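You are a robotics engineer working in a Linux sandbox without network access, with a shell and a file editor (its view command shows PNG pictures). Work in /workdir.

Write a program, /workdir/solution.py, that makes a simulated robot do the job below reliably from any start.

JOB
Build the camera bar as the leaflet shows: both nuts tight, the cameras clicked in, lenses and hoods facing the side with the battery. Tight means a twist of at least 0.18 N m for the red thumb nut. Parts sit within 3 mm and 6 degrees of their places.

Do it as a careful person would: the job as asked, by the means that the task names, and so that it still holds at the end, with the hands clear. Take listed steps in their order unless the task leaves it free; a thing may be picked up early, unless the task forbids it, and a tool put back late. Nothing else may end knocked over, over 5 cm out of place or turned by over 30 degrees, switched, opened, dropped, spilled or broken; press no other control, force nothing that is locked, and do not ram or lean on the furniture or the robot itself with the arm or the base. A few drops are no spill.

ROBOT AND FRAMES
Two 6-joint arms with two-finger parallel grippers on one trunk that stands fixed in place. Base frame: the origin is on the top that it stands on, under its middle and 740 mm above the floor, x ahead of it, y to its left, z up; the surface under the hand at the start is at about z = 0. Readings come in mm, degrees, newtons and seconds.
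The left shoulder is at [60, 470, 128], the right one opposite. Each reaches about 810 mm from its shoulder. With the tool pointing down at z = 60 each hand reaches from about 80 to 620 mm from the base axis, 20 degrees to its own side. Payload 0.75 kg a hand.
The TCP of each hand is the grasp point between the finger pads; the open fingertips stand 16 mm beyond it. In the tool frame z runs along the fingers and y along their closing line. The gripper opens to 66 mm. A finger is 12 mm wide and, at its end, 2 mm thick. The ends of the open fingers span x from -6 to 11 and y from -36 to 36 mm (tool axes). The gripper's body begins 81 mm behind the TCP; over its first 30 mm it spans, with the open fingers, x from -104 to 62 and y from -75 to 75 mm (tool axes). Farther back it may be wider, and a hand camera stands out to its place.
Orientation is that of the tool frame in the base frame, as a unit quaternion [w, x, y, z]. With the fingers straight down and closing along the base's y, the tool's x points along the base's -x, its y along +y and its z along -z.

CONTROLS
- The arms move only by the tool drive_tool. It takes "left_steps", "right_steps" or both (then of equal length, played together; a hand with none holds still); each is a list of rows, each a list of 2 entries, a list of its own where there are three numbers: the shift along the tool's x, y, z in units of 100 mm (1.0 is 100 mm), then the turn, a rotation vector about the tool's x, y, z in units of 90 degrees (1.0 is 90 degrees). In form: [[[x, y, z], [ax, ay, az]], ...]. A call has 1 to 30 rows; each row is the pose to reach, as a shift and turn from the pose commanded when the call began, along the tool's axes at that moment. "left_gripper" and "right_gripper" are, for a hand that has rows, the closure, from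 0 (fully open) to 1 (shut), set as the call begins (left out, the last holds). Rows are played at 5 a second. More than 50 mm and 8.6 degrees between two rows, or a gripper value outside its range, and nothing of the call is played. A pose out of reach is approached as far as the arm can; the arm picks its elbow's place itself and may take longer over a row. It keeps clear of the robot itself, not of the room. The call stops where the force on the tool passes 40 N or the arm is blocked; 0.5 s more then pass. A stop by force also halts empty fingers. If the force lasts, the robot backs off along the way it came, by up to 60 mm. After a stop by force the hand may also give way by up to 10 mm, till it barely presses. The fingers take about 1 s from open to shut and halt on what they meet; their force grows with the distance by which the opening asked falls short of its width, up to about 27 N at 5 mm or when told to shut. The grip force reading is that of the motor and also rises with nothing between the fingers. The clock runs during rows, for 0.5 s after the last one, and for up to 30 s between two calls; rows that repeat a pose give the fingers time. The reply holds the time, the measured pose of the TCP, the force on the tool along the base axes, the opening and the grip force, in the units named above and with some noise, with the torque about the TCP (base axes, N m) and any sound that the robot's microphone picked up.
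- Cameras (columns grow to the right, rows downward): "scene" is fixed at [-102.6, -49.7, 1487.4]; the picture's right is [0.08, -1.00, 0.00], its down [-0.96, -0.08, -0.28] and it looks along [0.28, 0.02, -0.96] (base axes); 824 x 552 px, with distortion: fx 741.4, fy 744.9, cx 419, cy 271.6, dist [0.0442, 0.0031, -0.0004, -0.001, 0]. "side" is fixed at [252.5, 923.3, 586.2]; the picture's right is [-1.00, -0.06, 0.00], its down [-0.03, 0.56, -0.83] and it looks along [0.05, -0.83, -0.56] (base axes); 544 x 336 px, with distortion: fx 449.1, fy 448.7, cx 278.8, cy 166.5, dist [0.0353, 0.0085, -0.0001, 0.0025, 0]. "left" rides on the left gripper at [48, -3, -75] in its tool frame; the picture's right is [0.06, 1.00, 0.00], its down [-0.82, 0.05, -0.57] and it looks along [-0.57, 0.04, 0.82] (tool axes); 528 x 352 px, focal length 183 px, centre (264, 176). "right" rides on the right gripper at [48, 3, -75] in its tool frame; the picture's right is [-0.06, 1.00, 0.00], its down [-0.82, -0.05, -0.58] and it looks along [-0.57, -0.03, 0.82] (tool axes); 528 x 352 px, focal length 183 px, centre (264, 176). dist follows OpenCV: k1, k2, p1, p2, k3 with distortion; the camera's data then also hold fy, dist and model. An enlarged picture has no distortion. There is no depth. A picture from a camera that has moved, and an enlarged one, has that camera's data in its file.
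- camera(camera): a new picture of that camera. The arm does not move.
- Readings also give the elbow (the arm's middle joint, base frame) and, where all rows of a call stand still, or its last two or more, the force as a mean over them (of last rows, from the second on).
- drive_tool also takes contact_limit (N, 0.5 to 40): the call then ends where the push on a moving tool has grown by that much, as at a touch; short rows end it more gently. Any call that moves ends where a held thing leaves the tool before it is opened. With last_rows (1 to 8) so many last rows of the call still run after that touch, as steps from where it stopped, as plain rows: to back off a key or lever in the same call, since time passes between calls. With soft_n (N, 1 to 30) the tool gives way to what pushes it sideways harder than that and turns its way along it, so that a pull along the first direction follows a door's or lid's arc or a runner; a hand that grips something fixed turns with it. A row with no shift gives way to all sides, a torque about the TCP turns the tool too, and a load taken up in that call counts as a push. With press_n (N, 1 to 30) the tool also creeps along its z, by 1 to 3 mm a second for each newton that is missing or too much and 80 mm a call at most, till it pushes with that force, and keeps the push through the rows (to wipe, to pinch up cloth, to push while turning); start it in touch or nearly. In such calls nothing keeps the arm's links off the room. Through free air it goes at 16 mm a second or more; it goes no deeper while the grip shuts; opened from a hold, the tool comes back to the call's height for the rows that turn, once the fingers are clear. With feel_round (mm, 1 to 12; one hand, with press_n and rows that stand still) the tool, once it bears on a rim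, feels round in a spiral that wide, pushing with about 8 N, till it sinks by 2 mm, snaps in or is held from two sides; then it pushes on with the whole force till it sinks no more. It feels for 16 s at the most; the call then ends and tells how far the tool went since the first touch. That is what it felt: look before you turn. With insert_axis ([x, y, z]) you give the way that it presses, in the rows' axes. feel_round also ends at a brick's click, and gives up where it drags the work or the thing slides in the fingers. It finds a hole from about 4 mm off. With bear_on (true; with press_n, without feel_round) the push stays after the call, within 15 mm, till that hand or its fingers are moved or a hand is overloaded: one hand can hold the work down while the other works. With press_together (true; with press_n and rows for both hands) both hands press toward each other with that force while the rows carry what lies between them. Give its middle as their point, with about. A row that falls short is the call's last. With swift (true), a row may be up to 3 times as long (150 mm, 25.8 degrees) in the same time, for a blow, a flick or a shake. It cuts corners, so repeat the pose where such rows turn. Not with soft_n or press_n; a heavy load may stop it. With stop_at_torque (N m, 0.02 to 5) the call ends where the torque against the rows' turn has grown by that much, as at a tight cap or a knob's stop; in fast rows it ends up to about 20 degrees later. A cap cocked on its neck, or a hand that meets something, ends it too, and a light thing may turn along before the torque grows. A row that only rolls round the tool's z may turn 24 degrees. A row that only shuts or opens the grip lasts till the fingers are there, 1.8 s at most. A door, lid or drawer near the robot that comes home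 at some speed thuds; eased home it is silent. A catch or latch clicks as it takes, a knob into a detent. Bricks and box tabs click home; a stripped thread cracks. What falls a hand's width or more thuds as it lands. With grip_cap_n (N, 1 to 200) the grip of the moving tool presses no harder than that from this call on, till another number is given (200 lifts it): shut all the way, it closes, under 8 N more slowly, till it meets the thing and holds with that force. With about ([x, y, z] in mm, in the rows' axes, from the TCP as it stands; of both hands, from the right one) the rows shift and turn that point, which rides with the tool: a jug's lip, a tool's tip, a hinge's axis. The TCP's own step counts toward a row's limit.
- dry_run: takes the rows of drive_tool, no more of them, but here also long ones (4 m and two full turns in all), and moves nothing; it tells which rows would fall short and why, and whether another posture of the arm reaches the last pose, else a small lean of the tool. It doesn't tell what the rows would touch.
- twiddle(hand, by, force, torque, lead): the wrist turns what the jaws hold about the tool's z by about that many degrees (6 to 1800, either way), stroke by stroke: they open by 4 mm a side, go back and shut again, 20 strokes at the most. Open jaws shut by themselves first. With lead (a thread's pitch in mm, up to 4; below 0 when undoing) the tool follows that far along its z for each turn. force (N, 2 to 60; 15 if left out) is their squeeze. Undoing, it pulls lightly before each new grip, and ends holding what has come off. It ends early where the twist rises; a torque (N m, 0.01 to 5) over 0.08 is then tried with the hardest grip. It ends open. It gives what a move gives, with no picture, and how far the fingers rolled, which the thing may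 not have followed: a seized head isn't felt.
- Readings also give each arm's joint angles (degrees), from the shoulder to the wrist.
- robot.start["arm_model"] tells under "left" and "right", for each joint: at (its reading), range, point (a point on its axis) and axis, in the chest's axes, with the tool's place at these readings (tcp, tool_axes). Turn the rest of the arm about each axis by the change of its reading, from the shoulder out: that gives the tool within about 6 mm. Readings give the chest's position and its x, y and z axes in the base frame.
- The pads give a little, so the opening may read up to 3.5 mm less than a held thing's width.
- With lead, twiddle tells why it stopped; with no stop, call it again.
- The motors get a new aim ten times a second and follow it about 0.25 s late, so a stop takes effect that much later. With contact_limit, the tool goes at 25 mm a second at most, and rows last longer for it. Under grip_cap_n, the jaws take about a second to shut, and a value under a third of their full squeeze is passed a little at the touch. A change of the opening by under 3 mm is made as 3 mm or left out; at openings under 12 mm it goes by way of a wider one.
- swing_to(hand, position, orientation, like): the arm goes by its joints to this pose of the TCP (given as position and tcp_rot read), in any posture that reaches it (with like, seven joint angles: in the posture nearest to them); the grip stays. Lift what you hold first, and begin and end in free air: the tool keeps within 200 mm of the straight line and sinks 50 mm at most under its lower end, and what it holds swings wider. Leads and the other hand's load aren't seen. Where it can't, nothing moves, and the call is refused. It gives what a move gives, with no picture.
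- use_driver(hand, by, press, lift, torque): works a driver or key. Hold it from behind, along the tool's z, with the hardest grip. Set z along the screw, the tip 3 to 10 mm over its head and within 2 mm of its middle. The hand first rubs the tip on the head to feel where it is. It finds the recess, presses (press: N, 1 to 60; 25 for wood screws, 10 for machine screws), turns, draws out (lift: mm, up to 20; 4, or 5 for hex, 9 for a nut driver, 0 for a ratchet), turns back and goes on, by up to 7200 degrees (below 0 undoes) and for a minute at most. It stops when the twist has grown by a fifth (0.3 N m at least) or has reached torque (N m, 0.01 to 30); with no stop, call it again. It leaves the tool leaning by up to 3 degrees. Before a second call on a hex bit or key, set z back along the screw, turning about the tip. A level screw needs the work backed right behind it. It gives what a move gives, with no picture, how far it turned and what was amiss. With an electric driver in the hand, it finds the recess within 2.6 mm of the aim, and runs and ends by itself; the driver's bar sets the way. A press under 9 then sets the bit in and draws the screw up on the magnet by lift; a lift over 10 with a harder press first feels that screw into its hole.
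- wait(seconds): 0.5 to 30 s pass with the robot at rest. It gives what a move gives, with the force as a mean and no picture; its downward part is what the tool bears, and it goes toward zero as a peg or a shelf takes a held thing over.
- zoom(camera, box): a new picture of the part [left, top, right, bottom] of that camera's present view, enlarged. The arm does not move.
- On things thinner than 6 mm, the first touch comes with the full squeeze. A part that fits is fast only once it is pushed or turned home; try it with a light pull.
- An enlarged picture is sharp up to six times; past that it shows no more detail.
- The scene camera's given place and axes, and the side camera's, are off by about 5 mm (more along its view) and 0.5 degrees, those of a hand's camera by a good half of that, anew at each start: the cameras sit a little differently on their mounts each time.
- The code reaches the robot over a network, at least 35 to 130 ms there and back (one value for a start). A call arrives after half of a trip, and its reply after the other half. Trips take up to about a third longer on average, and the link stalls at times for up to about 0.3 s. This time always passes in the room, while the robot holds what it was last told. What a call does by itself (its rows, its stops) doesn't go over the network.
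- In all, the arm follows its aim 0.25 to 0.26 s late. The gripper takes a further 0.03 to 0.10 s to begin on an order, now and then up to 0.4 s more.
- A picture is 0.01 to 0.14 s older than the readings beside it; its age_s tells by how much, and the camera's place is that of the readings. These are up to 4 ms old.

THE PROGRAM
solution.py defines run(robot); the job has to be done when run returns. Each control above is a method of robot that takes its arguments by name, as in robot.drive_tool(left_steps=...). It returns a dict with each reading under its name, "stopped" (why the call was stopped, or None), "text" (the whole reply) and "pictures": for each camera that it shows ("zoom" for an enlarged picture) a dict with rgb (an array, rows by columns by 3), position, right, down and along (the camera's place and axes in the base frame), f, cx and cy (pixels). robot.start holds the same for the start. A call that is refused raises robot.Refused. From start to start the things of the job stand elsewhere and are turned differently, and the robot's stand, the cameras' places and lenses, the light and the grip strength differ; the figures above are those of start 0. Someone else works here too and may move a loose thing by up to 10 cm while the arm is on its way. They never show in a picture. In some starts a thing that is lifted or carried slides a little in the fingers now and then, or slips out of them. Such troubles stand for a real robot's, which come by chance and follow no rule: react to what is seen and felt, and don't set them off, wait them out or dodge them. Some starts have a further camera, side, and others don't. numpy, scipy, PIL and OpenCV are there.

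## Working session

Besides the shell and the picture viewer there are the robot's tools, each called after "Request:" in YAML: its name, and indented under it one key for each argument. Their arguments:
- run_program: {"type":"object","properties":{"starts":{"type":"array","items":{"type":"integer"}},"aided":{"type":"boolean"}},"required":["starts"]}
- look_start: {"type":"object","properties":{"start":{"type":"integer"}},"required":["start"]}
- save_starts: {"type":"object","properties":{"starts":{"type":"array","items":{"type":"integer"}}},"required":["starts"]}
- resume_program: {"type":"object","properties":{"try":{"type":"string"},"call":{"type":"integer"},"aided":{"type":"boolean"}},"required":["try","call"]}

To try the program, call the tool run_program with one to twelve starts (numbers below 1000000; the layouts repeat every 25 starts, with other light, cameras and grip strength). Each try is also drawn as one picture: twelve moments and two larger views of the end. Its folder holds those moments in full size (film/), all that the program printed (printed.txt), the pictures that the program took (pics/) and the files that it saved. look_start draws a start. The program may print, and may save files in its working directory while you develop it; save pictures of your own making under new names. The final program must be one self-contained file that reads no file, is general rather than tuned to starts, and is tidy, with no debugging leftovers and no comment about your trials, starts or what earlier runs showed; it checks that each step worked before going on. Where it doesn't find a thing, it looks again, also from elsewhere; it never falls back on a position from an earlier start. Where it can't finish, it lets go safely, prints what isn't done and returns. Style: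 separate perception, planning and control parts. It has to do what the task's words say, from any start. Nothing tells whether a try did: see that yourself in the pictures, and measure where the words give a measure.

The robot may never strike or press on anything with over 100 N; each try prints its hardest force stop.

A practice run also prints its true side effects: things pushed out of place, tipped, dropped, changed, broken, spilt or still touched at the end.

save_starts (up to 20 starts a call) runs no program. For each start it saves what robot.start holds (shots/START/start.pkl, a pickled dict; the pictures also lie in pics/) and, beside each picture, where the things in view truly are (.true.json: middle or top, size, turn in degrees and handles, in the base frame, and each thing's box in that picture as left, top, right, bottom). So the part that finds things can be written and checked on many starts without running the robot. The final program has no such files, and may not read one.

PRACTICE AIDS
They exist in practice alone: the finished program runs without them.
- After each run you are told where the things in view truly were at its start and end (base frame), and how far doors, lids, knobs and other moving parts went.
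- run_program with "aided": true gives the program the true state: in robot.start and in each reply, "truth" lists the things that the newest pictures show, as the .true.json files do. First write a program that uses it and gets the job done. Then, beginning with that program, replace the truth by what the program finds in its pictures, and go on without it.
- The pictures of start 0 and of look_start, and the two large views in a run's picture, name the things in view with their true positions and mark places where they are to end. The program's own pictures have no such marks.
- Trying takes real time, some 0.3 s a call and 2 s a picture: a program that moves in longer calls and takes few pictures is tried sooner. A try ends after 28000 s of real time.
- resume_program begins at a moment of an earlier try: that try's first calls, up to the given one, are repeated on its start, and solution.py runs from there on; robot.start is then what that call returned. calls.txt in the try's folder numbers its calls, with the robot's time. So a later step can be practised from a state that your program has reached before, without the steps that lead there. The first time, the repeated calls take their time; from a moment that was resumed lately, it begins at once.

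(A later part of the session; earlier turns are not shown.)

View /workdir/pics/v.png

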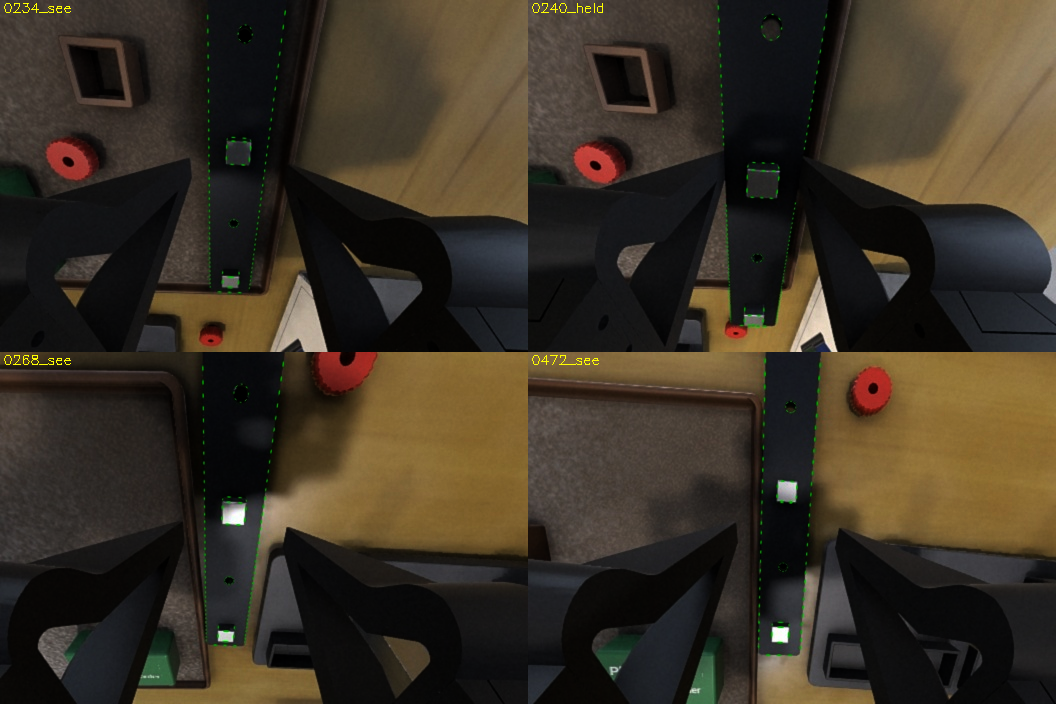

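```bash
cd /workdir && cat src/b_parts.py; grep -n "def gripper_boxes" -A28 src/*.py
```

```text
# ======================================================================================
# GEOMETRY: the parts, with z up as they are built in, x along the rail and -y to the front
# ======================================================================================

def foot_shape():
    shape = Shape().box((-125, -66, 0), (125, 66, 14), radius=1.6, corner=8.4)
    for x in STUD_X:
        shape.fence((x, RAIL_Y), (10.6, 10.6), (15.3, 15.3), 14, 40, 0.5, 1.7)
    shape.fence((-60, -30), (50.9, 14.9), (53.55, 17.55), 14, 28, 0.1, 1.0)
    return shape.fence((60, -28), (45.9, 25.9), (48.55, 28.55), 14, 24, 0.1, 1.0)


def stud_shape(bottom=100):
    return Shape().rod(0, 0, 2.95, bottom, 125.3).ring(126 * Z, 2.3, count=8)


def rail_shape():
    shape = Shape().box((-134, -18, 0), (134, 18, 12), corner=4)
    for x in PEG_X:
        shape.box((x - 6.9, -6.9, 12), (x + 6.9, 6.9, 21), radius=0.3)
    for x in STUD_X:
        shape.ring(x * X + 12 * Z, 3.4, inward=True, count=8).ring(x * X, 3.4, -Z, inward=True, count=8)
    return shape


def nut_shape():
    shape = Shape().rod(0, 0, 13, 6, 14).rod(0, 0, 7.5, 0, 6, weight=0.5)
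    shape.ring(15 * Z, 12.15, weight=0.6).ring(6 * Z, 12.95, -Z, weight=0.6).ring(0 * Z, 7.5, -Z, weight=0.5)
    return shape.ring(15 * Z, 3.2, inward=True, count=8, weight=2).ring(0 * Z, 3.2, -Z, True, count=8, weight=2)


def cradle_shape():
    shape = Shape().outline((-29.4, -17.4, 0), (29.4, 17.4, 20), radius=0.3, corner=2.2)
    for low, high in (((26.8, -16.8, 0), (28.8, 16.8, 20)), ((-28.8, 14.75, 0), (28.8, 16.8, 20)),
                      ((7.45, -16.8, 0), (28.8, 16.8, 11)), ((-28.8, 7.45, 0), (28.8, 16.8, 11))):
        shape.block(low, high).block(np.multiply(low, (-1, -1, 1)), np.multiply(high, (-1, -1, 1)))
    shape.outline((-26.8, -14.75, 11), (26.8, 14.75, 20), inward=True, sides=0)
    shape.outline((-7.45, -7.45, 0), (7.45, 7.45, 11), inward=True, sides=0, bottom=0)
    for side in (X, -X, Y, -Y):
        along = np.cross(Z, side)
        shape.edge(7.45 * (side - along), 7.45 * (side + along), -side, -Z)
    return shape


def camera_shape(lenses=True):
    shape = Shape().box((-26, -14, 0), (26, 14, 62), radius=4.5, bottom=1.0)
    for x, z, radius in LENSES if lenses else ():
        shape.ring(np.array([x, -14.3, z]), radius - 1.0, -Y, inward=True, weight=1.5)
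    return shape


def hood_shape():
    a, b, wall, roof = 29.4, 24.75, 2.5, 24.8
    shape = Shape().box((-a, -b, roof), (a, b, 27), bottom=0, sides=0).block((-a, b - wall, 0), (a, b, roof))
    shape.edge((wall - a, -b, roof), (a - wall, -b, roof), -Y, -Z).edge((-a, b, 0), (a, b, 0), Y, -Z)
    shape.edge((wall - a, b - wall, 0), (a - wall, b - wall, 0), -Y, -Z)
    for side in (-1, 1):
        outer, inner = side * a, side * (a - wall)
        shape.block((outer, -b, 0), (inner, b, roof))
        shape.edge((outer, -b, 0), (outer, b, 0), side * X, -Z)
        shape.edge((inner, -b, 0), (inner, b - wall, 0), -side * X, -Z)
        shape.edge((outer, -b, 0), (outer, -b, 27), side * X, -Y).edge((outer, b, 0), (outer, b, 27), side * X, Y)
        shape.edge((inner, -b, 0), (inner, -b, roof), -side * X, -Y)
    return shape


def tray_shape():
    shape = Shape().block((-138, -143, 0), (138, 143, TRAY_FLOOR - 1))
    return shape.fence((0, 0), (136, 141), (140, 145), TRAY_FLOOR, 14, radius=1.5, corner=6)


def leaflet_shape():
    lean = shift(z=6) @ turn(1, 30.5)
    shape = Shape().solid(apply(lean, list(itertools.product((0, 3), (-210, 210), (0, 297)))))
    for a, b, out in (((0, -210, 0), (0, 210, 0), -Z), ((0, -210, 297), (0, 210, 297), Z),
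                      ((0, -210, 0), (0, -210, 297), -Y), ((0, 210, 0), (0, 210, 297), Y)):
        shape.edge(apply(lean, a), apply(lean, b), -lean[:3, 0], lean[:3, :3] @ out)
    return shape.block((20, -210, 0), (190, 210, 4))


def leaflet_boxes():
    sheet = Boxes.between(((-2, -214, 0), (30, 214, 299))).at(shift(z=6) @ turn(1, 30.5))
    return Boxes.join(sheet, Boxes.between(((40, -214, 0), (195, 214, 60)), ((100, -150, 0), (195, 150, 170))))


def finger_shape(opening):
    """Both fingers in the tool's frame, a little larger than they are, for what they hide."""
    shape = Shape()
    outline = [(-6.5, 17.5, -1.2, 3.5), (10, 17.5, -1.2, 3.5), (-22, -25, 2, 23), (22, -25, 2, 23),
               (-32, -50, 4, 29), (31, -48, 4, 29), (-24, -72, 4, 29), (24, -72, 4, 29)]
    for side in (-1, 1):
        shape.solid([(x, side * (opening / 2 + y), z) for x, z, *faces in outline for y in faces])
    return shape


def gripper_boxes(opening):
    """The fingers, the bar that carries them, the motor, the cameras and the wrist in the tool's frame."""
    slices = ((-6, 9.5, 0, 4.5, 11, 16), (-8, 11, 0.5, 7, 6, 11), (-10, 12, 1, 10, 0, 6), (-14, 15, 1.5, 15, -10, 0),
              (-18, 18, 2.5, 20, -20, -10), (-24, 24, 3.5, 26.5, -35, -20), (-30, 30, 5, 27, -62, -35),
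              (-22, 21, 5, 27, -71, -62))
    fingers = [((x0, side * (opening / 2 + inner), z0), (x1, side * (opening / 2 + outer), z1))
               for side in (-1, 1) for x0, x1, inner, outer, z0, z1 in slices]
    return Boxes.between(*fingers, ((-22, -76, -96), (20, 76, -71)), ((-30, -54, -116), (26, 54, -80)),
                         ((-40, -38, -133), (28, 38, -85)), ((-113, -24, -141), (-38, 24, -94)),
                         ((20, -10, -92), (63, 10, -70)), ((-32, -32, -225), (32, 32, -133)))


RAIL_Y, STUD_X, PEG_X, TRAY_FLOOR = 36.0, (-56.0, 56.0), (-110.0, 0.0, 110.0), 4.0
LENSES = ((-7.0, 36.0, 10.0), (13.0, 44.0, 5.5), (13.0, 30.0, 5.5))
HALF_TURN = [np.eye(4), turn(2, 180)]
QUARTER_TURNS = [turn(2, angle) for angle in (0, 90, 180, 270)]
LYING = {"up": np.eye(4), "front": turn(0, 90), "back": turn(0, -90), "over": turn(0, 180),
         "left": turn(1, -90), "right": turn(1, 90)}

# Redness, blueness, their spread, and by how much a thing of the colour is at least lighter than what is round it.
COLOURS = {"grey": (0.0, 0.0, 0.13, -9), "dark": (0.0, 0.02, 0.13, -9), "white": (0.0, 0.0, 0.11, 0.35),
           "metal": (0.0, 0.03, 0.11, 0.3), "cork": (0.1, -0.17, 0.13, -9), "orange": (0.52, -0.68, 0.24, -9),
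           "red": (0.75, -0.1, 0.36, -9), "blue": (-0.52, 0.6, 0.36, -9), "green": (-0.48, -0.22, 0.27, -9)}
# The ranges of redness, blueness and lightness against what is round it that a colour has in a hand's close view.
ANY, GREYISH = (-9, 9), ((-0.2, 0.27), (-0.35, 0.25))
CLOSE_COLOURS = {"dark": (*GREYISH, (-9, 0.3)), "white": (*GREYISH, (0, 9)), "metal": (*GREYISH, (0.05, 9)),
                 "orange": ((0.3, 9), (-9, -0.35), ANY), "red": ((0.33, 9), (-0.55, 9), ANY),
                 "green": ((-9, -0.05), (-9, 0), ANY), "blue": ((-9, 0.1), (-0.15, 9), ANY)}


class Kind:
    """A kind of thing: its looks, the turns that leave it the same, how it can lie and the room it takes.

    rests names the ways to lie, so many usual ones first; spans are its boxes' corners, if one box is too coarse.
    lookalikes are the turns that only its spots tell apart: (point, normal) pairs where it lacks its colour.
    """

    def __init__(self, name, shape, colour, count, symmetries, rests=("up",), spans=None, lookalikes=(), spots=(),
                 usual=1):
        self.name, self.shape, self.colour, self.count, self.symmetries = name, shape, colour, count, symmetries
        self.spots, self.usual = np.array(spots, float).reshape(-1, 2, 3), usual
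        edges = shape.edges
        reach = edges[:, 12:13] * (1 - np.abs(unit(edges[:, 3:6] - edges[:, :3])))
        ends = np.vstack([edges[:, k:k + 3] + side * reach for k in (0, 3) for side in (-1, 1)] + [shape.points])
        self.low, self.high = ends.min(axis=0), ends.max(axis=0)
        self.middle, self.size = (self.low + self.high) / 2, self.high - self.low
        self.boxes = spans if isinstance(spans, Boxes) else Boxes.between(*(spans or [(self.low, self.high)]))
        self.rests = {way: shift(z=self.height(LYING[way]) / 2) @ LYING[way] @ shift(*-self.middle) for way in rests}
        self.lookalikes = [np.eye(4)] + [self.about_middle(turn(axis, 180)) for axis in lookalikes]

    def about_middle(self, spin):
        return shift(*self.middle) @ spin @ shift(*-self.middle)

    def height(self, pose):
        return np.abs(pose[2, :3]) @ self.size

    def resting(self, rest, x, y, z, yaw):
        """The pose of the thing lying on the level z with its middle over (x, y)."""
        return shift(x, y, z) @ turn(2, yaw) @ self.rests[rest]

    def levelled(self, pose, z):
        """The nearest pose at which the thing lies flat on the level z."""
        up = np.eye(3)[np.abs(pose[2, :3]).argmax()]
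        up = pose[:3, :3] @ up * np.sign(pose[2, :3] @ up)
        flat = frame(cv2.Rodrigues(unit(np.cross(up, Z)) * np.radians(tilt_between(up, Z)))[0] @ pose[:3, :3], 0.0)
        return shift(*apply(pose, self.middle)[:2], z + self.height(flat) / 2) @ flat @ shift(*-self.middle)

    def alike(self, pose, other):
        """Of the poses that look like this one, the nearest to the other."""
        return max((pose @ s for s in self.symmetries), key=lambda p: np.trace(p[:3, :3].T @ other[:3, :3]))


FOOT = Kind("foot", foot_shape(), "grey", 1, [np.eye(4)], spans=[
    ((-125, -66, 0), (125, 66, 14)), ((-113.6, -47.6, 14), (-6.4, -12.4, 28)), ((11.4, -56.6, 14), (108.6, 0.6, 24)),
    *(((x - 15.3, RAIL_Y - 15.3, 14), (x + 15.3, RAIL_Y + 15.3, 40)) for x in STUD_X)])
TRAY = Kind("tray", tray_shape(), "cork", 2, HALF_TURN, spans=[
    ((-140, -145, 0), (140, 145, TRAY_FLOOR)), *(((136 * s, -145, 0), (140 * s, 145, 15)) for s in (-1, 1)),
    *(((-140, 141 * s, 0), (140, 145 * s, 15)) for s in (-1, 1))])
LEAFLET = Kind("leaflet", leaflet_shape(), "paper", 1, [np.eye(4)], spans=leaflet_boxes())
HOLDER = Kind("holder", Shape().fence((0, 0), (11, 11), (15, 15), 0, 24), "cork", 2, QUARTER_TURNS)
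UPRIGHT = Kind("upright", stud_shape().box((-10, -10, 0), (10, 10, 100), radius=0.3), "metal", 2, QUARTER_TURNS,
               ["up", "front"], [((-10, -10, 0), (10, 10, 100)), ((-3, -3, 100), (3, 3, 126))])
RAIL = Kind("rail", rail_shape(), "dark", 1, HALF_TURN, ["up", "front", "over"],
            [((-134, -18, 0), (134, 18, 12)), *(((x - 7, -7, 12), (x + 7, 7, 21)) for x in PEG_X)])
NUT = Kind("nut", nut_shape(), "red", 2, [turn(2, angle) for angle in range(0, 360, 15)], ["up", "over", "front"],
           Boxes.join(*(Boxes.between(((-12.6, -5.3, 0), (12.6, 5.3, 15))).at(turn(2, a)) for a in (0, 45, 90, 135))))
CRADLE = Kind("cradle", cradle_shape(), "dark", 3, HALF_TURN, ["up", "over", "front", "left"])
CAMERA = Kind("camera", camera_shape(False), "white", 3, [np.eye(4)], ["front", "up", "left"], lookalikes=(0, 1, 2),
              spots=[((x, -14, z), -Y) for x, z, _ in LENSES], usual=3)
HOOD = Kind("hood", hood_shape(), "orange", 3, [np.eye(4)], ["up", "over", "back", "front", "left", "right"],
            lookalikes=(2,), spots=[((x, -24.75, 8), -Y) for x in (-12, 0, 12)])
BATTERY = Kind("battery", Shape().box((-50, -14, 0), (50, 14, 64), radius=4.8), "blue", 1, [np.eye(4)],
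               ["up", "front", "back", "left"], lookalikes=(2,), spots=[((x, 14, 40), Y) for x in (-25, 0, 25)])
RECORDER = Kind("recorder", Shape().box((-45, -25, 0), (45, 25, 28), radius=2.5), "green", 1, HALF_TURN,
                ["up", "front"])
# What tells the ends of a kind apart, and the length of the body that is much the same both ways round.
ENDS = {UPRIGHT: (stud_shape(), 100.0), NUT: (Shape().ring(0 * Z, 7.5, -Z), 15.0)}
PARTS = [RAIL, HOOD, BATTERY, RECORDER, NUT, CRADLE, CAMERA, UPRIGHT]


class Step:
    """One step of the leaflet: a kind of part, its place in the foot's frame and the steps whose parts carry it.

    depth is how far it goes down from where it first meets them, and proud how far it stays up till it is screwed
    or clicked home. entry is its pose in the place's frame when it is let go, and snug how far it is drawn to the
    front, against a wall, on its way down. lean is how far the hand may be from upright, and gate how far in front
    of the place it comes down and leaves again. thing is the part once it sits there, turns how far it has been
    screwed on, and fast tells that it is home.
    """

    def __init__(self, kind, place, depth, carriers=(), proud=0.0, entry=np.eye(4), snug=0.0, lean=50.0, gate=0.0):
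        self.kind, self.place, self.depth, self.carriers = kind, place, depth, list(carriers)
        self.proud, self.entry, self.snug, self.lean, self.gate = proud, entry, snug, lean, gate
        self.thing, self.turns, self.fast = None, 0.0, False


def leaflet_steps():
    """The steps in their order. The finished bar is in the hand's way for the last two, which go in tipped forward."""
    uprights = [Step(UPRIGHT, shift(x, RAIL_Y, 14), 26) for x in STUD_X]
    rail = Step(RAIL, shift(0, RAIL_Y, 114), 26, uprights)
    nuts = [Step(NUT, shift(x, RAIL_Y, 126), 14, [upright], proud=6, lean=16) for x, upright in zip(STUD_X, uprights)]
    cradles = [Step(CRADLE, shift(x, RAIL_Y, 126), 9, [rail]) for x in PEG_X]
    cameras = [Step(CAMERA, cradle.place @ shift(z=11), 9, [cradle], proud=2) for cradle in cradles]
    hoods = [Step(HOOD, camera.place @ shift(0, -7.6, 37.2), 25, [camera], snug=1) for camera in cameras]
    recorder = Step(RECORDER, shift(60, -28, 14), 10, entry=shift(y=-21.5) @ turn(0, 19) @ shift(y=25))
    battery = Step(BATTERY, shift(-60, -30, 14), 10, entry=shift(0, -11.5, 4) @ turn(0, 14) @ shift(y=14),
                   snug=2.5, lean=62, gate=30)
    return [*uprights, rail, *nuts, *cradles, *cameras, *hoods, recorder, battery]
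src/b_parts.py:97:def gripper_boxes(opening):
src/b_parts.py-98-    """The fingers, the bar that carries them, the motor, the cameras and the wrist in the tool's frame."""
src/b_parts.py-99-    slices = ((-6, 9.5, 0, 4.5, 11, 16), (-8, 11, 0.5, 7, 6, 11), (-10, 12, 1, 10, 0, 6), (-14, 15, 1.5, 15, -10, 0),
src/b_parts.py-100-              (-18, 18, 2.5, 20, -20, -10), (-24, 24, 3.5, 26.5, -35, -20), (-30, 30, 5, 27, -62, -35),
src/b_parts.py-101-              (-22, 21, 5, 27, -71, -62))
src/b_parts.py-102-    fingers = [((x0, side * (opening / 2 + inner), z0), (x1, side * (opening / 2 + outer), z1))
src/b_parts.py-103-               for side in (-1, 1) for x0, x1, inner, outer, z0, z1 in slices]
src/b_parts.py-104-    return Boxes.between(*fingers, ((-22, -76, -96), (20, 76, -71)), ((-30, -54, -116), (26, 54, -80)),
src/b_parts.py-105-                         ((-40, -38, -133), (28, 38, -85)), ((-113, -24, -141), (-38, 24, -94)),
src/b_parts.py-106-                         ((20, -10, -92), (63, 10, -70)), ((-32, -32, -225), (32, 32, -133)))
src/b_parts.py-107-
src/b_parts.py-108-
src/b_parts.py-109-RAIL_Y, STUD_X, PEG_X, TRAY_FLOOR = 36.0, (-56.0, 56.0), (-110.0, 0.0, 110.0), 4.0
src/b_parts.py-110-LENSES = ((-7.0, 36.0, 10.0), (13.0, 44.0, 5.5), (13.0, 30.0, 5.5))
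src/b_parts.py-111-HALF_TURN = [np.eye(4), turn(2, 180)]
src/b_parts.py-112-QUARTER_TURNS = [turn(2, angle) for angle in (0, 90, 180, 270)]
src/b_parts.py-113-LYING = {"up": np.eye(4), "front": turn(0, 90), "back": turn(0, -90), "over": turn(0, 180),
src/b_parts.py-114-         "left": turn(1, -90), "right": turn(1, 90)}
src/b_parts.py-115-
src/b_parts.py-116-# Redness, blueness, their spread, and by how much a thing of the colour is at least lighter than what is round it.
src/b_parts.py-117-COLOURS = {"grey": (0.0, 0.0, 0.13, -9), "dark": (0.0, 0.02, 0.13, -9), "white": (0.0, 0.0, 0.11, 0.35),
src/b_parts.py-118-           "metal": (0.0, 0.03, 0.11, 0.3), "cork": (0.1, -0.17, 0.13, -9), "orange": (0.52, -0.68, 0.24, -9),
src/b_parts.py-119-           "red": (0.75, -0.1, 0.36, -9), "blue": (-0.52, 0.6, 0.36, -9), "green": (-0.48, -0.22, 0.27, -9)}
src/b_parts.py-120-# The ranges of redness, blueness and lightness against what is round it that a colour has in a hand's close view.
src/b_parts.py-121-ANY, GREYISH = (-9, 9), ((-0.2, 0.27), (-0.35, 0.25))
src/b_parts.py-122-CLOSE_COLOURS = {"dark": (*GREYISH, (-9, 0.3)), "white": (*GREYISH, (0, 9)), "metal": (*GREYISH, (0.05, 9)),
src/b_parts.py-123-                 "orange": ((0.3, 9), (-9, -0.35), ANY), "red": ((0.33, 9), (-0.55, 9), ANY),
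src/b_parts.py-124-                 "green": ((-9, -0.05), (-9, 0), ANY), "blue": ((-9, 0.1), (-0.15, 9), ANY)}
src/b_parts.py-125-
```

```bash
cd /workdir && cat src/k_arm.py
```

```text
# ======================================================================================
# CONTROL: the robot and its arms
# ======================================================================================

class Link:
    """Calls the robot, keeps its latest readings and counts the clicks that it hears."""

    def __init__(self, robot):
        self.robot, self.reading, self.clicks = robot, robot.start, 0

    def call(self, control, **arguments):
        try:
            reply = getattr(self.robot, control)(**arguments)
        except self.robot.Refused as refusal:
            raise Mishap(f"{control} was refused ({refusal})") from refusal
        if "left_position" in reply:
            self.reading = reply
        self.clicks += any(sound in reply["text"].partition("heard:")[2] for sound in ("snap", "click"))
        note_call(control, arguments, reply)  # DEV
        return reply


class Arm:
    """Moves one arm to true poses, allowing for its joints' offsets, their sag and their friction."""

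    OPEN = 66.0
    # By how much each joint's aim leads it while it moves down (first row) and up (second row) its scale.
    LAG = np.array([[-0.16, -2.55, -0.75, -0.12, -0.27, -0.2], [0.12, -0.17, 0.05, 0.15, 0.2, 0.14]])
    STILL = np.array([0.015, 0.05, 0.03, 0.05, 0.05, 0.1])

    def __init__(self, hand, link, calibration):
        self.hand, self.link, self.calibration = hand, link, calibration
        self.nominal, self.kinematics = calibration.nominal[hand], calibration.kinematics[hand]
        self.mount = inverse(self.read_pose) @ View(link.reading["pictures"][hand]).read
        self.aim, self.lag, self.synced = self.read_pose, self.LAG.copy(), False
        self.thing, self.grasp = None, None

    def value(self, name):
        return self.link.reading[f"{self.hand}_{name}"]

    @property
    def read_joints(self):
        return self.nominal.joints(self.link.reading)

    @property
    def read_pose(self):
        return self.nominal.forward(self.read_joints)

    @property
    def joints(self):
        return self.read_joints + self.calibration.offsets(self.hand)

    @property
    def pose(self):
        return self.kinematics.forward(self.joints)

    @property
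    def force(self):
        return np.array(self.value("wrist_force"))

    @property
    def opening(self):
        return self.grasp.width if self.thing else self.value("width")

    @property
    def holds(self):
        return self.value("width") > self.grasp.width - 5

    @property
    def in_hand(self):
        """The boxes that ride on the tool."""
        boxes = gripper_boxes(self.opening)
        return Boxes.join(boxes, self.thing.kind.boxes.at(inverse(self.grasp.pose))) if self.thing else boxes

    @property
    def body(self):
        return Boxes.join(self.kinematics.body(self.joints, self.in_hand), self.kinematics.base())

    def play(self, poses, opening=None, **options):
        """Commands these poses, as they would be read, one to a row; tells why it stopped, if it did."""
        if opening is not None:
            options[self.hand + "_gripper"] = float(np.clip(1 - opening / self.OPEN, 0, 1))
        for first in range(0, len(poses), 30):
            batch = poses[first:first + 30]
            steps = [inverse(self.aim) @ pose for pose in batch]
            rows = [[(step[:3, 3] / 100).tolist(), (rotation_vector(step) / 90).tolist()] for step in steps]
            reply = self.link.call("drive_tool", **{self.hand + "_steps": rows}, **options)
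            self.aim = batch[-1]
            if reply["stopped"] or "out of reach" in reply["text"]:
                self.aim, self.synced = self.read_pose if reply["stopped"] else self.resting_aim, False
                return reply["stopped"] or "a pose is out of reach"
        return None

    def rows(self, aims, pace):
        """Poses through the aims for the joints, at most pace mm apart, with a gentle start and end."""
        fine = np.vstack([np.linspace(a, b, 20, endpoint=False) for a, b in zip(aims, aims[1:])] + [aims[-1]])
        poses = self.nominal.forward(fine)
        shifts = np.linalg.norm(np.diff(poses[:, :3, 3], axis=0), axis=1)
        turns = np.degrees(Rotation.from_matrix(poses[1:, :3, :3] @ poses[:-1, :3, :3].transpose(0, 2, 1)).magnitude())
        swings = np.abs(np.diff(fine, axis=0)).max(axis=1)
        efforts = np.max([shifts / pace, turns / min(7.5, pace / 4), swings / 10.0], axis=0)
        length = np.r_[0, np.cumsum(efforts + 1e-9)]
        count = int(np.ceil(length[-1]))
        strides = np.minimum(1, 0.4 * np.minimum(np.arange(count + 2) + 1, np.arange(count + 2)[::-1] + 1))
        marks = np.cumsum(strides) / strides.sum() * length[-1] if count > 1 else length[-1:]
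        return list(self.nominal.forward(np.column_stack([np.interp(marks, length, column) for column in fine.T])))

    def follow(self, stretches, pace=40.0, opening=None, free=True, **options):
        """Goes through runs of true joint angles, slowing between the runs; each joint's aim leads by its lag."""
        offsets, rows = self.calibration.offsets(self.hand), []
        here, aim = self.read_joints, self.nominal.solve(self.aim)
        for stretch in stretches:
            aims, before = [aim], here
            for there in np.atleast_2d(stretch) - offsets:
                lag, moving = np.where(there > here, self.lag[1], self.lag[0]), np.abs(there - here) > self.STILL
                aims += [np.where(moving, here + lag, aim), np.where(moving, there + lag, aim)]
                before, here, aim = here, np.where(moving, there, here), aims[-1]
            rows += self.rows(aims, pace)
        stopped = self.play(rows + rows[-1:] * 2, opening, **options)
        if free and not stopped and self.synced:
            self.learn_lag(here - before)
        return stopped

    def learn_lag(self, move):
        """Notes how far behind its aim each joint has come to rest after its last move."""
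        lag = self.nominal.solve(self.aim) - self.read_joints
        note_lag(self.read_joints, move, lag)  # DEV
        for k in np.flatnonzero(np.abs(move) > self.STILL):
            way = int(move[k] > 0)
            learnt = self.lag[way, k] + 0.25 * (lag[k] - self.lag[way, k])
            self.lag[way, k] = np.clip(learnt, self.LAG[way, k] - 0.6, self.LAG[way, k] + 0.6)

    def line(self, *targets, pace=14.0, **options):
        """Goes straight from one true pose to the next."""
        stretches = []
        for start, target in zip((self.pose,) + targets, targets):
            twist = twist_between(start, target)
            count = int(max(np.linalg.norm(twist[:3]) / 15, np.linalg.norm(twist[3:]) / 5)) + 1
            poses = [nudged(start, twist * (k + 1) / count) for k in range(count)]
            stretches.append(self.kinematics.solve(np.array(poses)))
        return self.follow(stretches, pace, **options)

    def settle(self, target, point, within=0.6, slack=2.5, tries=6):
        """Corrects the hand till a point of it is right over where the target has it, up to slack mm off in height.

        Small misses are left to the waist and the wrist, which have far less friction than shoulder and elbow.
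        """
        light, weights = [0, 3, 4, 5], np.array([1.0, 1.0, 0.1, 0.3, 0.3, 1.5])
        for _ in range(tries):
            here, goal = self.pose @ shift(*point), self.joints
            miss = twist_between(here, target @ shift(*point))
            log("   settle", miss)  # DEV
            if abs(miss[2]) > slack or np.hypot(*miss[3:5]) > 1.3:
                goal = self.kinematics.solve(target)
            elif np.hypot(*miss[:2]) > within or abs(miss[5]) > within:
                jacobian = self.kinematics.jacobian(goal, point)[:, light] * weights[:, None]
                goal[light] += np.linalg.solve(jacobian.T @ jacobian + 0.02 * np.eye(4), jacobian.T @ (miss * weights))
            else:
                return
            if self.follow([goal], 14.0):
                raise Mishap("the hand met something")

    def grip(self, opening, force=200.0):
        """Opens or shuts the fingers where they are, with no more than that force, and tells their opening."""
        self.play([self.aim] * 4, opening, grip_cap_n=force)
        return self.value("width")

    @property
    def resting_aim(self):
        """The aim that just bears the arm's weight where it is, so that its joints do not creep."""
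        return self.nominal.forward(self.read_joints + self.lag.mean(axis=0))

    def rest(self):
        self.play([self.resting_aim])

    def swing(self, aim):
        """Goes by the joints to an aim, which is exactly known from then on, if the robot will."""
        quaternion = np.roll(Rotation.from_matrix(aim[:3, :3]).as_quat(), 1)
        posture = np.insert(self.nominal.solve(aim) * self.nominal.senses, 2, 0.0)
        with contextlib.suppress(Mishap):
            reply = self.link.call("swing_to", hand=self.hand, position=aim[:3, 3].tolist(),
                                   orientation=quaternion.tolist(), like=posture.tolist())
            self.aim, self.synced = self.read_pose if reply["stopped"] else aim, not reply["stopped"]

    def sync(self):
        """Gives the arm an aim that is exactly known, at which it rests where it is."""
        if not self.synced:
            self.aim = self.resting_aim
            self.swing(self.aim)

    def unstretch(self):
        """Bends and lifts an arm that is all but straight; rows could fold its elbow the wrong way."""
        bend = 32 - self.read_joints[2]
        if bend > 13:
            self.swing(self.nominal.forward(self.read_joints + (0, -bend / 2 - 5, bend, 0, 3.5 - bend / 2, 0)))

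    def press(self, *forces):
        """Pushes straight down with one force after the other, till something clicks, and eases off again.

        The joints give way aside under a push; each next one makes up for that.
        """
        clicks, start, aim = self.link.clicks, self.pose, self.aim
        down = (start[:3, :3].T @ -Z).tolist()
        for force in forces:
            drift = np.clip(twist_between(start, self.pose) * (1, 1, 0, 1, 1, 1), -4, 4)
            if self.play([nudged(self.aim, -drift)] * 8, press_n=force, insert_axis=down):
                return
            log("  pressed", force, twist_between(start, self.pose), self.force)  # DEV
            if self.link.clicks > clicks:
                break
        self.play([aim] * 8, press_n=1, insert_axis=down)
        log("  eased", twist_between(start, self.pose), self.force)  # DEV
        self.synced = False
        self.sync()
        log("  synced", self.synced, self.pose[:3, 3], self.force)  # DEV
```

```bash
cd /workdir && grep -n "class Boxes" -A85 src/a_geometry.py
```

```text
227:class Boxes:
228-    """Oriented boxes that stand for a body in tests for collisions; the poses may have leading axes."""
229-
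230-    def __init__(self, poses, halves):
231-        self.poses, self.halves = poses, halves
232-
233-    @classmethod
234-    def between(cls, *spans, margin=0.0):
235-        """Boxes from (low corner, high corner) pairs, grown by the margin."""
236-        spans = np.array(spans, float)
237-        return cls(np.array([shift(*middle) for middle in spans.mean(axis=1)]),
238-                   np.abs(spans[:, 1] - spans[:, 0]) / 2 + margin)
239-
240-    @classmethod
241-    def join(cls, *groups):
242-        return cls(np.concatenate([g.poses for g in groups], axis=-3), np.concatenate([g.halves for g in groups]))
243-
244-    def at(self, pose):
245-        return Boxes(pose[..., None, :, :] @ self.poses, self.halves)
246-
247-    def __getitem__(self, which):
248-        return Boxes(self.poses[which], self.halves[which])
249-
250-    def grown(self, margin):
251-        return Boxes(self.poses, self.halves + margin)
252-
253-    def above(self, z):
254-        """Those of the boxes that reach higher than z."""
255-        return self[self.poses[:, 2, 3] + (np.abs(self.poses[:, 2, :3]) * self.halves).sum(axis=1) > z]
256-
257-    def shape(self):
258-        shape, signs = Shape(), np.array(list(itertools.product((-1, 1), repeat=3)))
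259-        for pose, half in zip(self.poses, self.halves):
260-            shape.solid(apply(pose, signs * half))
261-        return shape
262-
263-    def clearance(self, fixed, enough=30.0):
264-        """For each placing of these boxes, a lower bound of their distance from the fixed ones, up to enough."""
265-        poses = self.poses.reshape((-1,) + self.poses.shape[-3:])
266-        result = np.full(len(poses), enough)
267-        reach = np.einsum("nkij,kj->nki", np.abs(poses[..., :3, :3]), self.halves) + enough
268-        low, high = poses[..., :3, 3] - reach, poses[..., :3, 3] + reach
269-        for pose, half in zip(fixed.poses, fixed.halves):
270-            extent = np.abs(pose[:3, :3]) @ half
271-            n, k = np.nonzero(((low < pose[:3, 3] + extent) & (high > pose[:3, 3] - extent)).all(axis=-1))
272-            if len(n):
273-                np.minimum.at(result, n, self._apart(inverse(pose) @ poses[n, k], half, self.halves[k]))
274-        return result.reshape(self.poses.shape[:-3])
275-
276-    @staticmethod
277-    def _apart(poses, a, b):
278-        """The widest gap along any separating axis between an unturned box a and boxes b at the poses."""
279-        r, t = poses[:, :3, :3], poses[:, :3, 3]
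280-        size = np.abs(r)
281-        faces = np.maximum(np.abs(t) - a - np.einsum("nij,nj->ni", size, b),
282-                           np.abs(np.einsum("nij,ni->nj", r, t)) - b - a @ size)
283-        i, j = [1, 2, 0], [2, 0, 1]
284-        edges = (np.abs(t[:, j, None] * r[:, i] - t[:, i, None] * r[:, j])
285-                 - a[i, None] * size[:, j] - a[j, None] * size[:, i]
286-                 - b[:, None, i] * size[:, :, j] - b[:, None, j] * size[:, :, i])
287-        edges = np.where(size < 0.999, edges / np.sqrt(np.maximum(1 - r ** 2, 1e-6)), -np.inf)
288-        return np.maximum(faces.max(axis=1), edges.max(axis=(1, 2)))
289-
290-
291-# ======================================================================================
292-# GEOMETRY: the arms
293-# ======================================================================================
294-
295-class Kinematics:
296-    """One arm: waist, shoulder, elbow, forearm roll, wrist pitch and tool roll."""
297-
298-    UPPER_ARM, FOREARM, HAND = np.array([59.55, 0.0, 300.0]), 300.0, 199.7
299-    LINK_TO_TOOL = np.array([[0.0, 0.0, 1.0], [0.0, 1.0, 0.0], [-1.0, 0.0, 0.0]])
300-    LOW = np.array([-150.0, -60.0, 22.0, -110.0, 8.0, -166.0])
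301-    HIGH = np.array([150.0, 66.0, 160.0, 110.0, 119.0, 166.0])
302-    UPPER_BOXES = Boxes.between(((-35, -58, 70), (35, 58, 260)), ((-35, -58, 260), (90, 58, 335)))
303-    FORE_BOXES = Boxes.between(((-35, -58, -35), (110, 58, 35)), ((110, -42, -42), (335, 42, 42)))
304-    BASE_BOXES = Boxes.join(*(Boxes.between(((-104, -43, 0), (104, 43, 24)), ((-66, -28, 0), (66, 28, 165)))
305-                              .at(turn(2, angle)) for angle in (0, 45, 90, 135)))
306-
307-    def __init__(self, hand, start):
308-        model = start["arm_model"][hand]
309-        self.hand = hand
310-        self.shoulder = shift(*np.array(start["chest position"]).round() + model["point"][1])
311-        sense = np.sign(model["axis"][0][2])
312-        self.senses = np.array([sense, 1, 1, sense, 1, sense])
```

```bash
cd /workdir && grep -nE "MISHAP|checkpoint|found|lost|review .* 0\.[0-6]|! " runs/051_start122/log.txt | cut -c1-190 | head -90
```

```text
4:  16   found foot 1.10 [342.53 -40.65 20.11] [-0 0 1]
45: 114   found tray 1.18 [307.6 289.03 6.94] [0 0 1]
46: 114   found tray 1.06 [353.74 -339.61 6.96] [0 0 1]
47: 114   found rail 1.00 [410.79 286.56 14.5] [0 -0 1]
48: 114   found hood 1.09 [371.16 -312.07 17.49] [0 -0 1]
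49: 114   found hood 1.08 [184.54 -123.66 13.49] [0 0 1]
50: 114   found battery 1.02 [71.94 112.25 32] [-0 -0 1]
51: 114   found recorder 0.99 [225.2 364.17 17.99] [0 0 1]
52: 114   found cradle 0.98 [564.07 -466.7 10] [-0 0 1]
53: 114   found cradle 0.96 [349.31 -424.86 14.01] [0 -0 1]
54: 114   found cradle 0.94 [267.77 -323.93 14.02] [-0 -0 1]
55: 114   found camera 1.05 [458.87 15.32 14.01] [-0 1 -0]
56: 114   found camera 1.04 [587.32 -331.58 13.99] [0 1 0]
57: 114   found camera 1.04 [183.41 -321.03 13.99] [-0 1 -0]
58: 114   found nut 0.88 [323.09 265.69 11.5] [0 0 1]
59: 114   found nut 0.83 [250.68 281.23 11.5] [0 -0 1]
60: 114   found upright 0.90 [342.42 389.25 67] [0 0 1]
68: 117   found hood 0.94 [222.12 -560.04 13.49] [0 -0 1]
70: 120   found upright 0.77 [527.75 -208.94 10] [-0 1 0]
71: 120 == checkpoint upright sim 200 s, real 287 s, cpu 35 s
82: 129 MISHAP the camera is not where it was 
84: 145   review build 0.81 [-0.15 -0.37 0.53 0.09 -0.04 0.06]
94: 145   review upright 0.69
100: 145   found camera 1.07 [445.38 91.26 16.59] [0.1 1 -0.1]
101: 145 == checkpoint upright sim 239 s, real 372 s, cpu 52 s
177: 211 == checkpoint over upright sim 358 s, real 513 s, cpu 73 s
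194: 228 == checkpoint upright sim 378 s, real 533 s, cpu 74 s
205: 232 MISHAP no upright can be taken as things lie 
217: 248   review upright 0.66
223: 248 == checkpoint upright sim 402 s, real 563 s, cpu 82 s
232: 252 MISHAP the upright is not where it was 
234: 268   review build 0.82 [-0 0 0.02 -0.01 0.01 -0.02]
252: 277   found upright 0.77 [338.94 323.06 71.77] [0 0 1]
253: 277 == checkpoint upright sim 450 s, real 612 s, cpu 96 s
262: 283 MISHAP the upright is not where it was 
264: 299   review build 0.82 [-0.02 -0.03 0.02 0.01 -0 0.02]
284: 313   found upright 0.74 [78.64 -544.63 44.13] [-0.2 0.9 0.5]
285: 313 == checkpoint upright sim 516 s, real 673 s, cpu 111 s
293: 319 MISHAP the upright is not where it was 
312: 341   found upright 0.85 [496.54 -251.57 68.34] [0.1 0.1 1]
313: 341 == checkpoint upright sim 560 s, real 718 s, cpu 123 s
321: 346 MISHAP the upright is not where it was 
323: 362   review build 0.82 [0 0.01 -0.01 -0 -0 0]
344: 379   found upright 0.72 [258.37 -21.46 64.95] [0.3 0.8 0.5]
345: 379 == checkpoint upright sim 631 s, real 796 s, cpu 141 s
354: 385 MISHAP the upright is not where it was 
377: 418   found upright 0.74 [340.44 324.15 71.4] [0 -0 1]
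378: 418 == checkpoint upright sim 704 s, real 868 s, cpu 161 s
400: 433 == checkpoint over upright sim 730 s, real 892 s, cpu 166 s
417: 450 == checkpoint rail sim 749 s, real 912 s, cpu 167 s
434: 469 == checkpoint over rail sim 781 s, real 945 s, cpu 171 s
455: 489 == checkpoint nut sim 802 s, real 976 s, cpu 173 s
474: 505 == checkpoint over nut sim 833 s, real 1009 s, cpu 181 s
511: 542     ! drive_tool stopped in row 3 (left hand): the torque grew by the amount asked; the commanded pose is now the measured one []
520: 574     ! drive_tool stopped in row 3 (left hand): the torque grew by the amount asked; the commanded pose is now the measured one []
540: 642     ! drive_tool stopped in row 25 (left hand): the torque grew by the amount asked; the commanded pose is now the measured one []
546: 668 == checkpoint nut sim 1163 s, real 1353 s, cpu 184 s
587: 711 == checkpoint over nut sim 1246 s, real 1433 s, cpu 204 s
628: 777     ! drive_tool stopped in row 9 (right hand): the torque grew by the amount asked; the commanded pose is now the measured one []
634: 792 == checkpoint cradle sim 1457 s, real 1661 s, cpu 208 s
654: 808 == checkpoint over cradle sim 1487 s, real 1697 s, cpu 212 s
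685: 828 == checkpoint cradle sim 1510 s, real 1731 s, cpu 215 s
699: 843 == checkpoint over cradle sim 1539 s, real 1764 s, cpu 219 s
727: 859 == checkpoint cradle sim 1558 s, real 1796 s, cpu 222 s
742: 874 == checkpoint over cradle sim 1585 s, real 1821 s, cpu 225 s
762: 885 == checkpoint camera sim 1598 s, real 1846 s, cpu 227 s
827: 956 == checkpoint over camera sim 1726 s, real 1988 s, cpu 245 s
852: 971     ! drive_tool None ['heard: snap']
857: 975 == checkpoint camera sim 1752 s, real 2040 s, cpu 247 s
926:1045 == checkpoint over camera sim 1875 s, real 2164 s, cpu 260 s
947:1060     ! drive_tool None ['heard: snap']
952:1064 == checkpoint camera sim 1904 s, real 2212 s, cpu 262 s
1022:1130 == checkpoint over camera sim 2007 s, real 2316 s, cpu 272 s
1042:1143     ! drive_tool None ['heard: snap']
1047:1147 == checkpoint hood sim 2032 s, real 2361 s, cpu 274 s
1064:1165 == checkpoint over hood sim 2066 s, real 2389 s, cpu 276 s
1092:1182 == checkpoint hood sim 2085 s, real 2423 s, cpu 280 s
1112:1199 == checkpoint over hood sim 2119 s, real 2451 s, cpu 281 s
1137:1217 == checkpoint hood sim 2140 s, real 2482 s, cpu 284 s
1152:1231 == checkpoint over hood sim 2163 s, real 2503 s, cpu 286 s
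1177:1249 == checkpoint recorder sim 2185 s, real 2531 s, cpu 288 s
1191:1267 == checkpoint over recorder sim 2220 s, real 2559 s, cpu 291 s
1223:1289 == checkpoint battery sim 2252 s, real 2610 s, cpu 296 s
1238:1309 == checkpoint over battery sim 2287 s, real 2641 s, cpu 299 s
1278:1355   review build 0.81 [-0.72 0.19 -0.07 0.01 -0.17 0.13]
```

```bash
cd /workdir && sed -n '58,105p;194,400p' runs/051_start122/log.txt | grep -vE "review (cradle|hood|recorder|camera|battery|nut|rail|build) (0\.[7-9]|1\.)" | cut -c1-150
```

```text
 114   found nut 0.88 [323.09 265.69 11.5] [0 0 1]
 114   found nut 0.83 [250.68 281.23 11.5] [0 -0 1]
 114   found upright 0.90 [342.42 389.25 67] [0 0 1]
 114    lenses [-0 -0 -0]
 114    lenses [-0 -0 -0]
 114    lenses [-0 -0 -0]
 114    lenses [-0 -0 -0]
 114    lenses [-0 -0 -0]
 114    lenses [-0 -0 -0]
 114   travel right [0 2 75 5 107 137] 2
 117   found hood 0.94 [222.12 -560.04 13.49] [0 -0 1]
 117   travel right [25 4 78 11 100 134] 2
 120   found upright 0.77 [527.75 -208.94 10] [-0 1 0]
 120 == checkpoint upright sim 200 s, real 287 s, cpu 35 s
 120   plan camera [458.87 15.32 14.01] left cost 10.2 relay tilt 9/9 end [154 13 14] w 52
 120   travel right [8 -5 35 0 30 0] 2
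 122   travel left [-50 46 43 3 82 -19] 2
 126   inspect camera 0.75 90.05 [-0.53 0.68 0.4 -0.05 -0.04 0.22]
 126    lenses [-0.29 -0.02 -0.19]
 126    lenses [-0.11 0.1 -0.15]
 126   plan camera [458.4 16.11 14.43] left cost 10.2 relay tilt 10/9 end [154 13 14] w 52
 129   inspect camera 0.19 87.77 [0.78 -1.84 0.72 -0.03 -0.1 0.92]
 129   reconsidered True 0.19 -22.51 0.25 -13.36 [0 1 -0]
 129   reconsidered False 0.25 -13.36 0.46 0.99 [-0.69 0.72 0.07]
 129 MISHAP the camera is not where it was 
 131   travel left [-8 -5 35 0 30 0] 2
 145   review upright 0.90
 145   review hood None
 145   review upright 0.69
 145   found camera 1.07 [445.38 91.26 16.59] [0.1 1 -0.1]
 145 == checkpoint upright sim 239 s, real 372 s, cpu 52 s
 145   plan hood [222.12 -560.04 13.49] right cost 5.1 relay tilt 4/4 end [430 -380 4] w 58.8
 145   travel right [-30 -28 149 1 54 -8] 3
 150   inspect hood 0.80 132.93 [1.57 -0.32 0.76 -0.16 -0.05 0.15]
 150   reconsidered True 0.80 46.37 0.80 46.33 [0 0 1]
 228 == checkpoint upright sim 378 s, real 533 s, cpu 74 s
 228   plan upright [527.75 -208.94 10] None
 228   travel left [-55 55 35 -8 42 -104] 4
 232   inspect upright 0.68 39.17 [0.02 -0.53 -0.29 0.03 -0.25 0.21]
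 232   reconsidered True 0.68 9.18 0.58 2.01 [-0 1 -0]
 232   reconsidered False 0.68 9.18 0.53 7.94 [0.03 1 -0.01]
 232   ends 0.75 0.81 -1.07 -0.28
 232    colour [0.14 -0.16 0.6]
 232    own edges 0.69 7.34
 232    neighbour tray 0.80 55.30 [-0.45 4.26 0.16 0.03 0.17 0.06]
 232   plan upright [527.6 -183.47 9.61] None
 232 MISHAP no upright can be taken as things lie 
 234   travel left [-8 -5 35 0 30 0] 2
 248   review upright 0.66
 248 == checkpoint upright sim 402 s, real 563 s, cpu 82 s
 248   plan upright [527.6 -183.47 9.61] None
 248   travel right [22 22 75 18 75 25] 2
 252   inspect upright 0.74 33.59 [-1.93 -0.01 -0.01 0 -0 -0.59]
 252   reconsidered True 0.74 9.72 0.74 9.88 [0 1 -0]
 252   reconsidered False 0.74 9.72 0.79 17.07 [-0.33 0.94 -0.04]
 252   ends 0.79 0.76 1.30 -0.77
 252    colour [0.13 -0.14 0.51]
 252    own edges 0.29 3.00
 252 MISHAP the upright is not where it was 
 254   travel right [8 -5 35 0 30 0] 2
 268   travel right [8 -9 83 2 104 126] 2
 271   travel right [13 -10 85 17 96 146] 2
 274   travel right [46 1 81 16 88 77] 2
 277   found upright 0.77 [338.94 323.06 71.77] [0 0 1]
 277 == checkpoint upright sim 450 s, real 612 s, cpu 96 s
 277   plan upright [338.94 323.06 71.77] left cost 2.1 last tilt 28/30 end [367 -96 15] w 20
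 277   travel right [8 -5 35 0 30 0] 2
 279   travel left [-2 -12 120 -29 74 99] 2
 283   inspect upright 0.77 60.09 [1.89 -0.34 -0.5 -0.03 0.1 0.18]
 283   reconsidered True 0.77 19.32 0.77 19.30 [-0 0 1]
 283   reconsidered False 0.77 19.32 0.78 19.02 [0.01 0.01 1]
 283   ends 0.77 0.76 3.79 -0.39
 283    colour [0.16 -0.15 -0.34]
 283 MISHAP the upright is not where it was 
 285   travel left [-8 -5 35 0 30 0] 2
 299   travel right [0 2 75 5 107 137] 2
 302   travel right [25 4 78 11 100 134] 2
 305   travel right [45 10 73 16 88 120] 2
 308   travel right [8 -5 35 0 30 0] 2
 310   travel left [-31 7 76 -13 95 80] 2
 313   found upright 0.74 [78.64 -544.63 44.13] [-0.2 0.9 0.5]
 313 == checkpoint upright sim 516 s, real 673 s, cpu 111 s
 313   plan upright [78.64 -544.63 44.13] None
 313   travel left [-8 -5 35 0 30 0] 2
 315   travel right [-1 0 128 -12 110 6] 2
 319   inspect upright 0.31 63.74 [0.75 -1.39 2.84 1.02 -3.03 5.48]
 319   reconsidered True 0.31 -8.93 0.36 -7.80 [-0 1 -0]
 319   reconsidered False 0.36 -7.80 0.46 0.78 [-0.38 0.92 0.03]
 319   ends 0.39 0.40 -0.95 -1.27
 319 MISHAP the upright is not where it was 
 321   travel right [8 -5 35 0 30 0] 2
 335   travel right [8 -9 83 2 104 126] 2
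 338   travel right [13 -10 85 17 96 146] 2
 341   found upright 0.85 [496.54 -251.57 68.34] [0.1 0.1 1]
 341 == checkpoint upright sim 560 s, real 718 s, cpu 123 s
 341   plan upright [496.54 -251.57 68.34] right cost 0.2 last tilt 6/4 end [367 -96 15] w 20
 341   travel right [25 20 74 2 81 -76] 2
 346   inspect upright 0.39 56.86 [3.8 -0.73 -1.3 0.58 -0.79 -9.59]
 346   reconsidered True 0.39 -3.63 0.62 17.10 [-0.01 1 -0]
 346   reconsidered False 0.62 17.10 0.64 19.81 [-0.03 1 0.03]
 346   ends 0.62 0.60 0.35 -0.95
 346    colour [0.24 -0.44 -0.09]
 346 MISHAP the upright is not where it was 
 348   travel right [8 -5 35 0 30 0] 2
 362   travel right [0 2 75 5 107 137] 2
 365   travel right [25 4 78 11 100 134] 2
 368   travel right [45 10 73 16 88 120] 2
 371   travel right [8 -5 35 0 30 0] 2
 373   travel left [-31 7 76 -13 95 80] 2
 376   travel left [-28 6 75 5 108 88] 2
 379   found upright 0.72 [258.37 -21.46 64.95] [0.3 0.8 0.5]
 379 == checkpoint upright sim 631 s, real 796 s, cpu 141 s
 379   plan upright [258.37 -21.46 64.95] right cost 2.9 last tilt 33/30 end [367 -96 15] w 20
 379   travel left [-8 -5 35 0 30 0] 2
 381   travel right [69 0 113 -8 34 -20] 2
 385   inspect upright 0.43 49.20 [-1.58 3.88 4.38 -8.81 2.93 3.51]
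 385   reconsidered True 0.43 -0.79 0.49 3.54 [-0.01 1 -0]
 385   reconsidered False 0.49 3.54 0.74 26.79 [-0.14 0.99 0.01]
 385   ends 0.74 0.68 -1.08 0.51
 385    colour [0.08 -0.03 0]
 385 MISHAP the upright is not where it was 
 387   travel right [8 -5 35 0 30 0] 2
 401   travel right [0 2 75 5 107 137] 2
 404   travel right [25 4 78 11 100 134] 2
 407   travel right [45 10 73 16 88 120] 2
 410   travel right [8 -5 35 0 30 0] 2
 412   travel left [-46 2 72 -5 104 15] 2
 415   travel left [-45 -4 84 5 110 -21] 2
 418   found upright 0.74 [340.44 324.15 71.4] [0 -0 1]
 418 == checkpoint upright sim 704 s, real 868 s, cpu 161 s
 418   plan upright [340.44 324.15 71.4] left cost 2.1 last tilt 27/29 end [367 -96 15] w 20
 418   travel left [-21 18 82 -8 107 -18] 2
 422   inspect upright 0.75 51.12 [0.2 -0.17 -1.2 -0.16 -0.01 1.26]
 422   reconsidered True 0.75 15.36 0.74 14.71 [-0 -0 1]
 422   reconsidered False 0.75 15.36 0.81 18.42 [-0.01 -0.02 1]
 422   ends 0.81 0.76 4.07 -0.27
 422    colour [0.09 -0.06 0.92]
 422    own edges 0.79 17.85
 422    neighbour rail 0.72 12.58 [-0.72 -0.37 -0.17 0.06 -0 -0.17]
 422    neighbour tray 0.84 73.03 [0.3 0.01 -0.64 -0.17 -0.28 -0.47]
 422    neighbour nut 0.60 6.81 [0.38 -0.26 -0.01 -0 0 -0]
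 422   plan upright [339.58 323.87 60.1] left cost 3.2 last tilt 29/29 end [367 -96 15] w 20
 425   inspect upright 0.80 68.72 [0.41 0.63 1.93 0.6 0.29 -0.12]
 425    neighbour rail 0.69 15.24 [0.52 -0.27 0.08 0.01 -0 0.14]
 425    neighbour tray 0.84 78.79 [0.16 -0.23 -0.06 0.03 0.04 0.03]
 425    neighbour nut 0.59 8.32 [0.64 -0.37 -0 -0 0 0]
 426    settle [-1.36 -0.71 0.47 -0.16 -0.39 -0.19]
 427    settle [0.67 -0.07 -0.54 -0.08 -0.67 -0.01]
 428   grip 19.20 20.00 [-1.17 -0.54 0.88 -0.09 0.73 0.07]
 431   held 0.80 54.39 [2.07 -0.34 -0.53 0.65 1.27 0.17]
 431   travel left [-56 46 41 -17 69 -144] 3
 433 == checkpoint over upright sim 730 s, real 892 s, cpu 166 s
```

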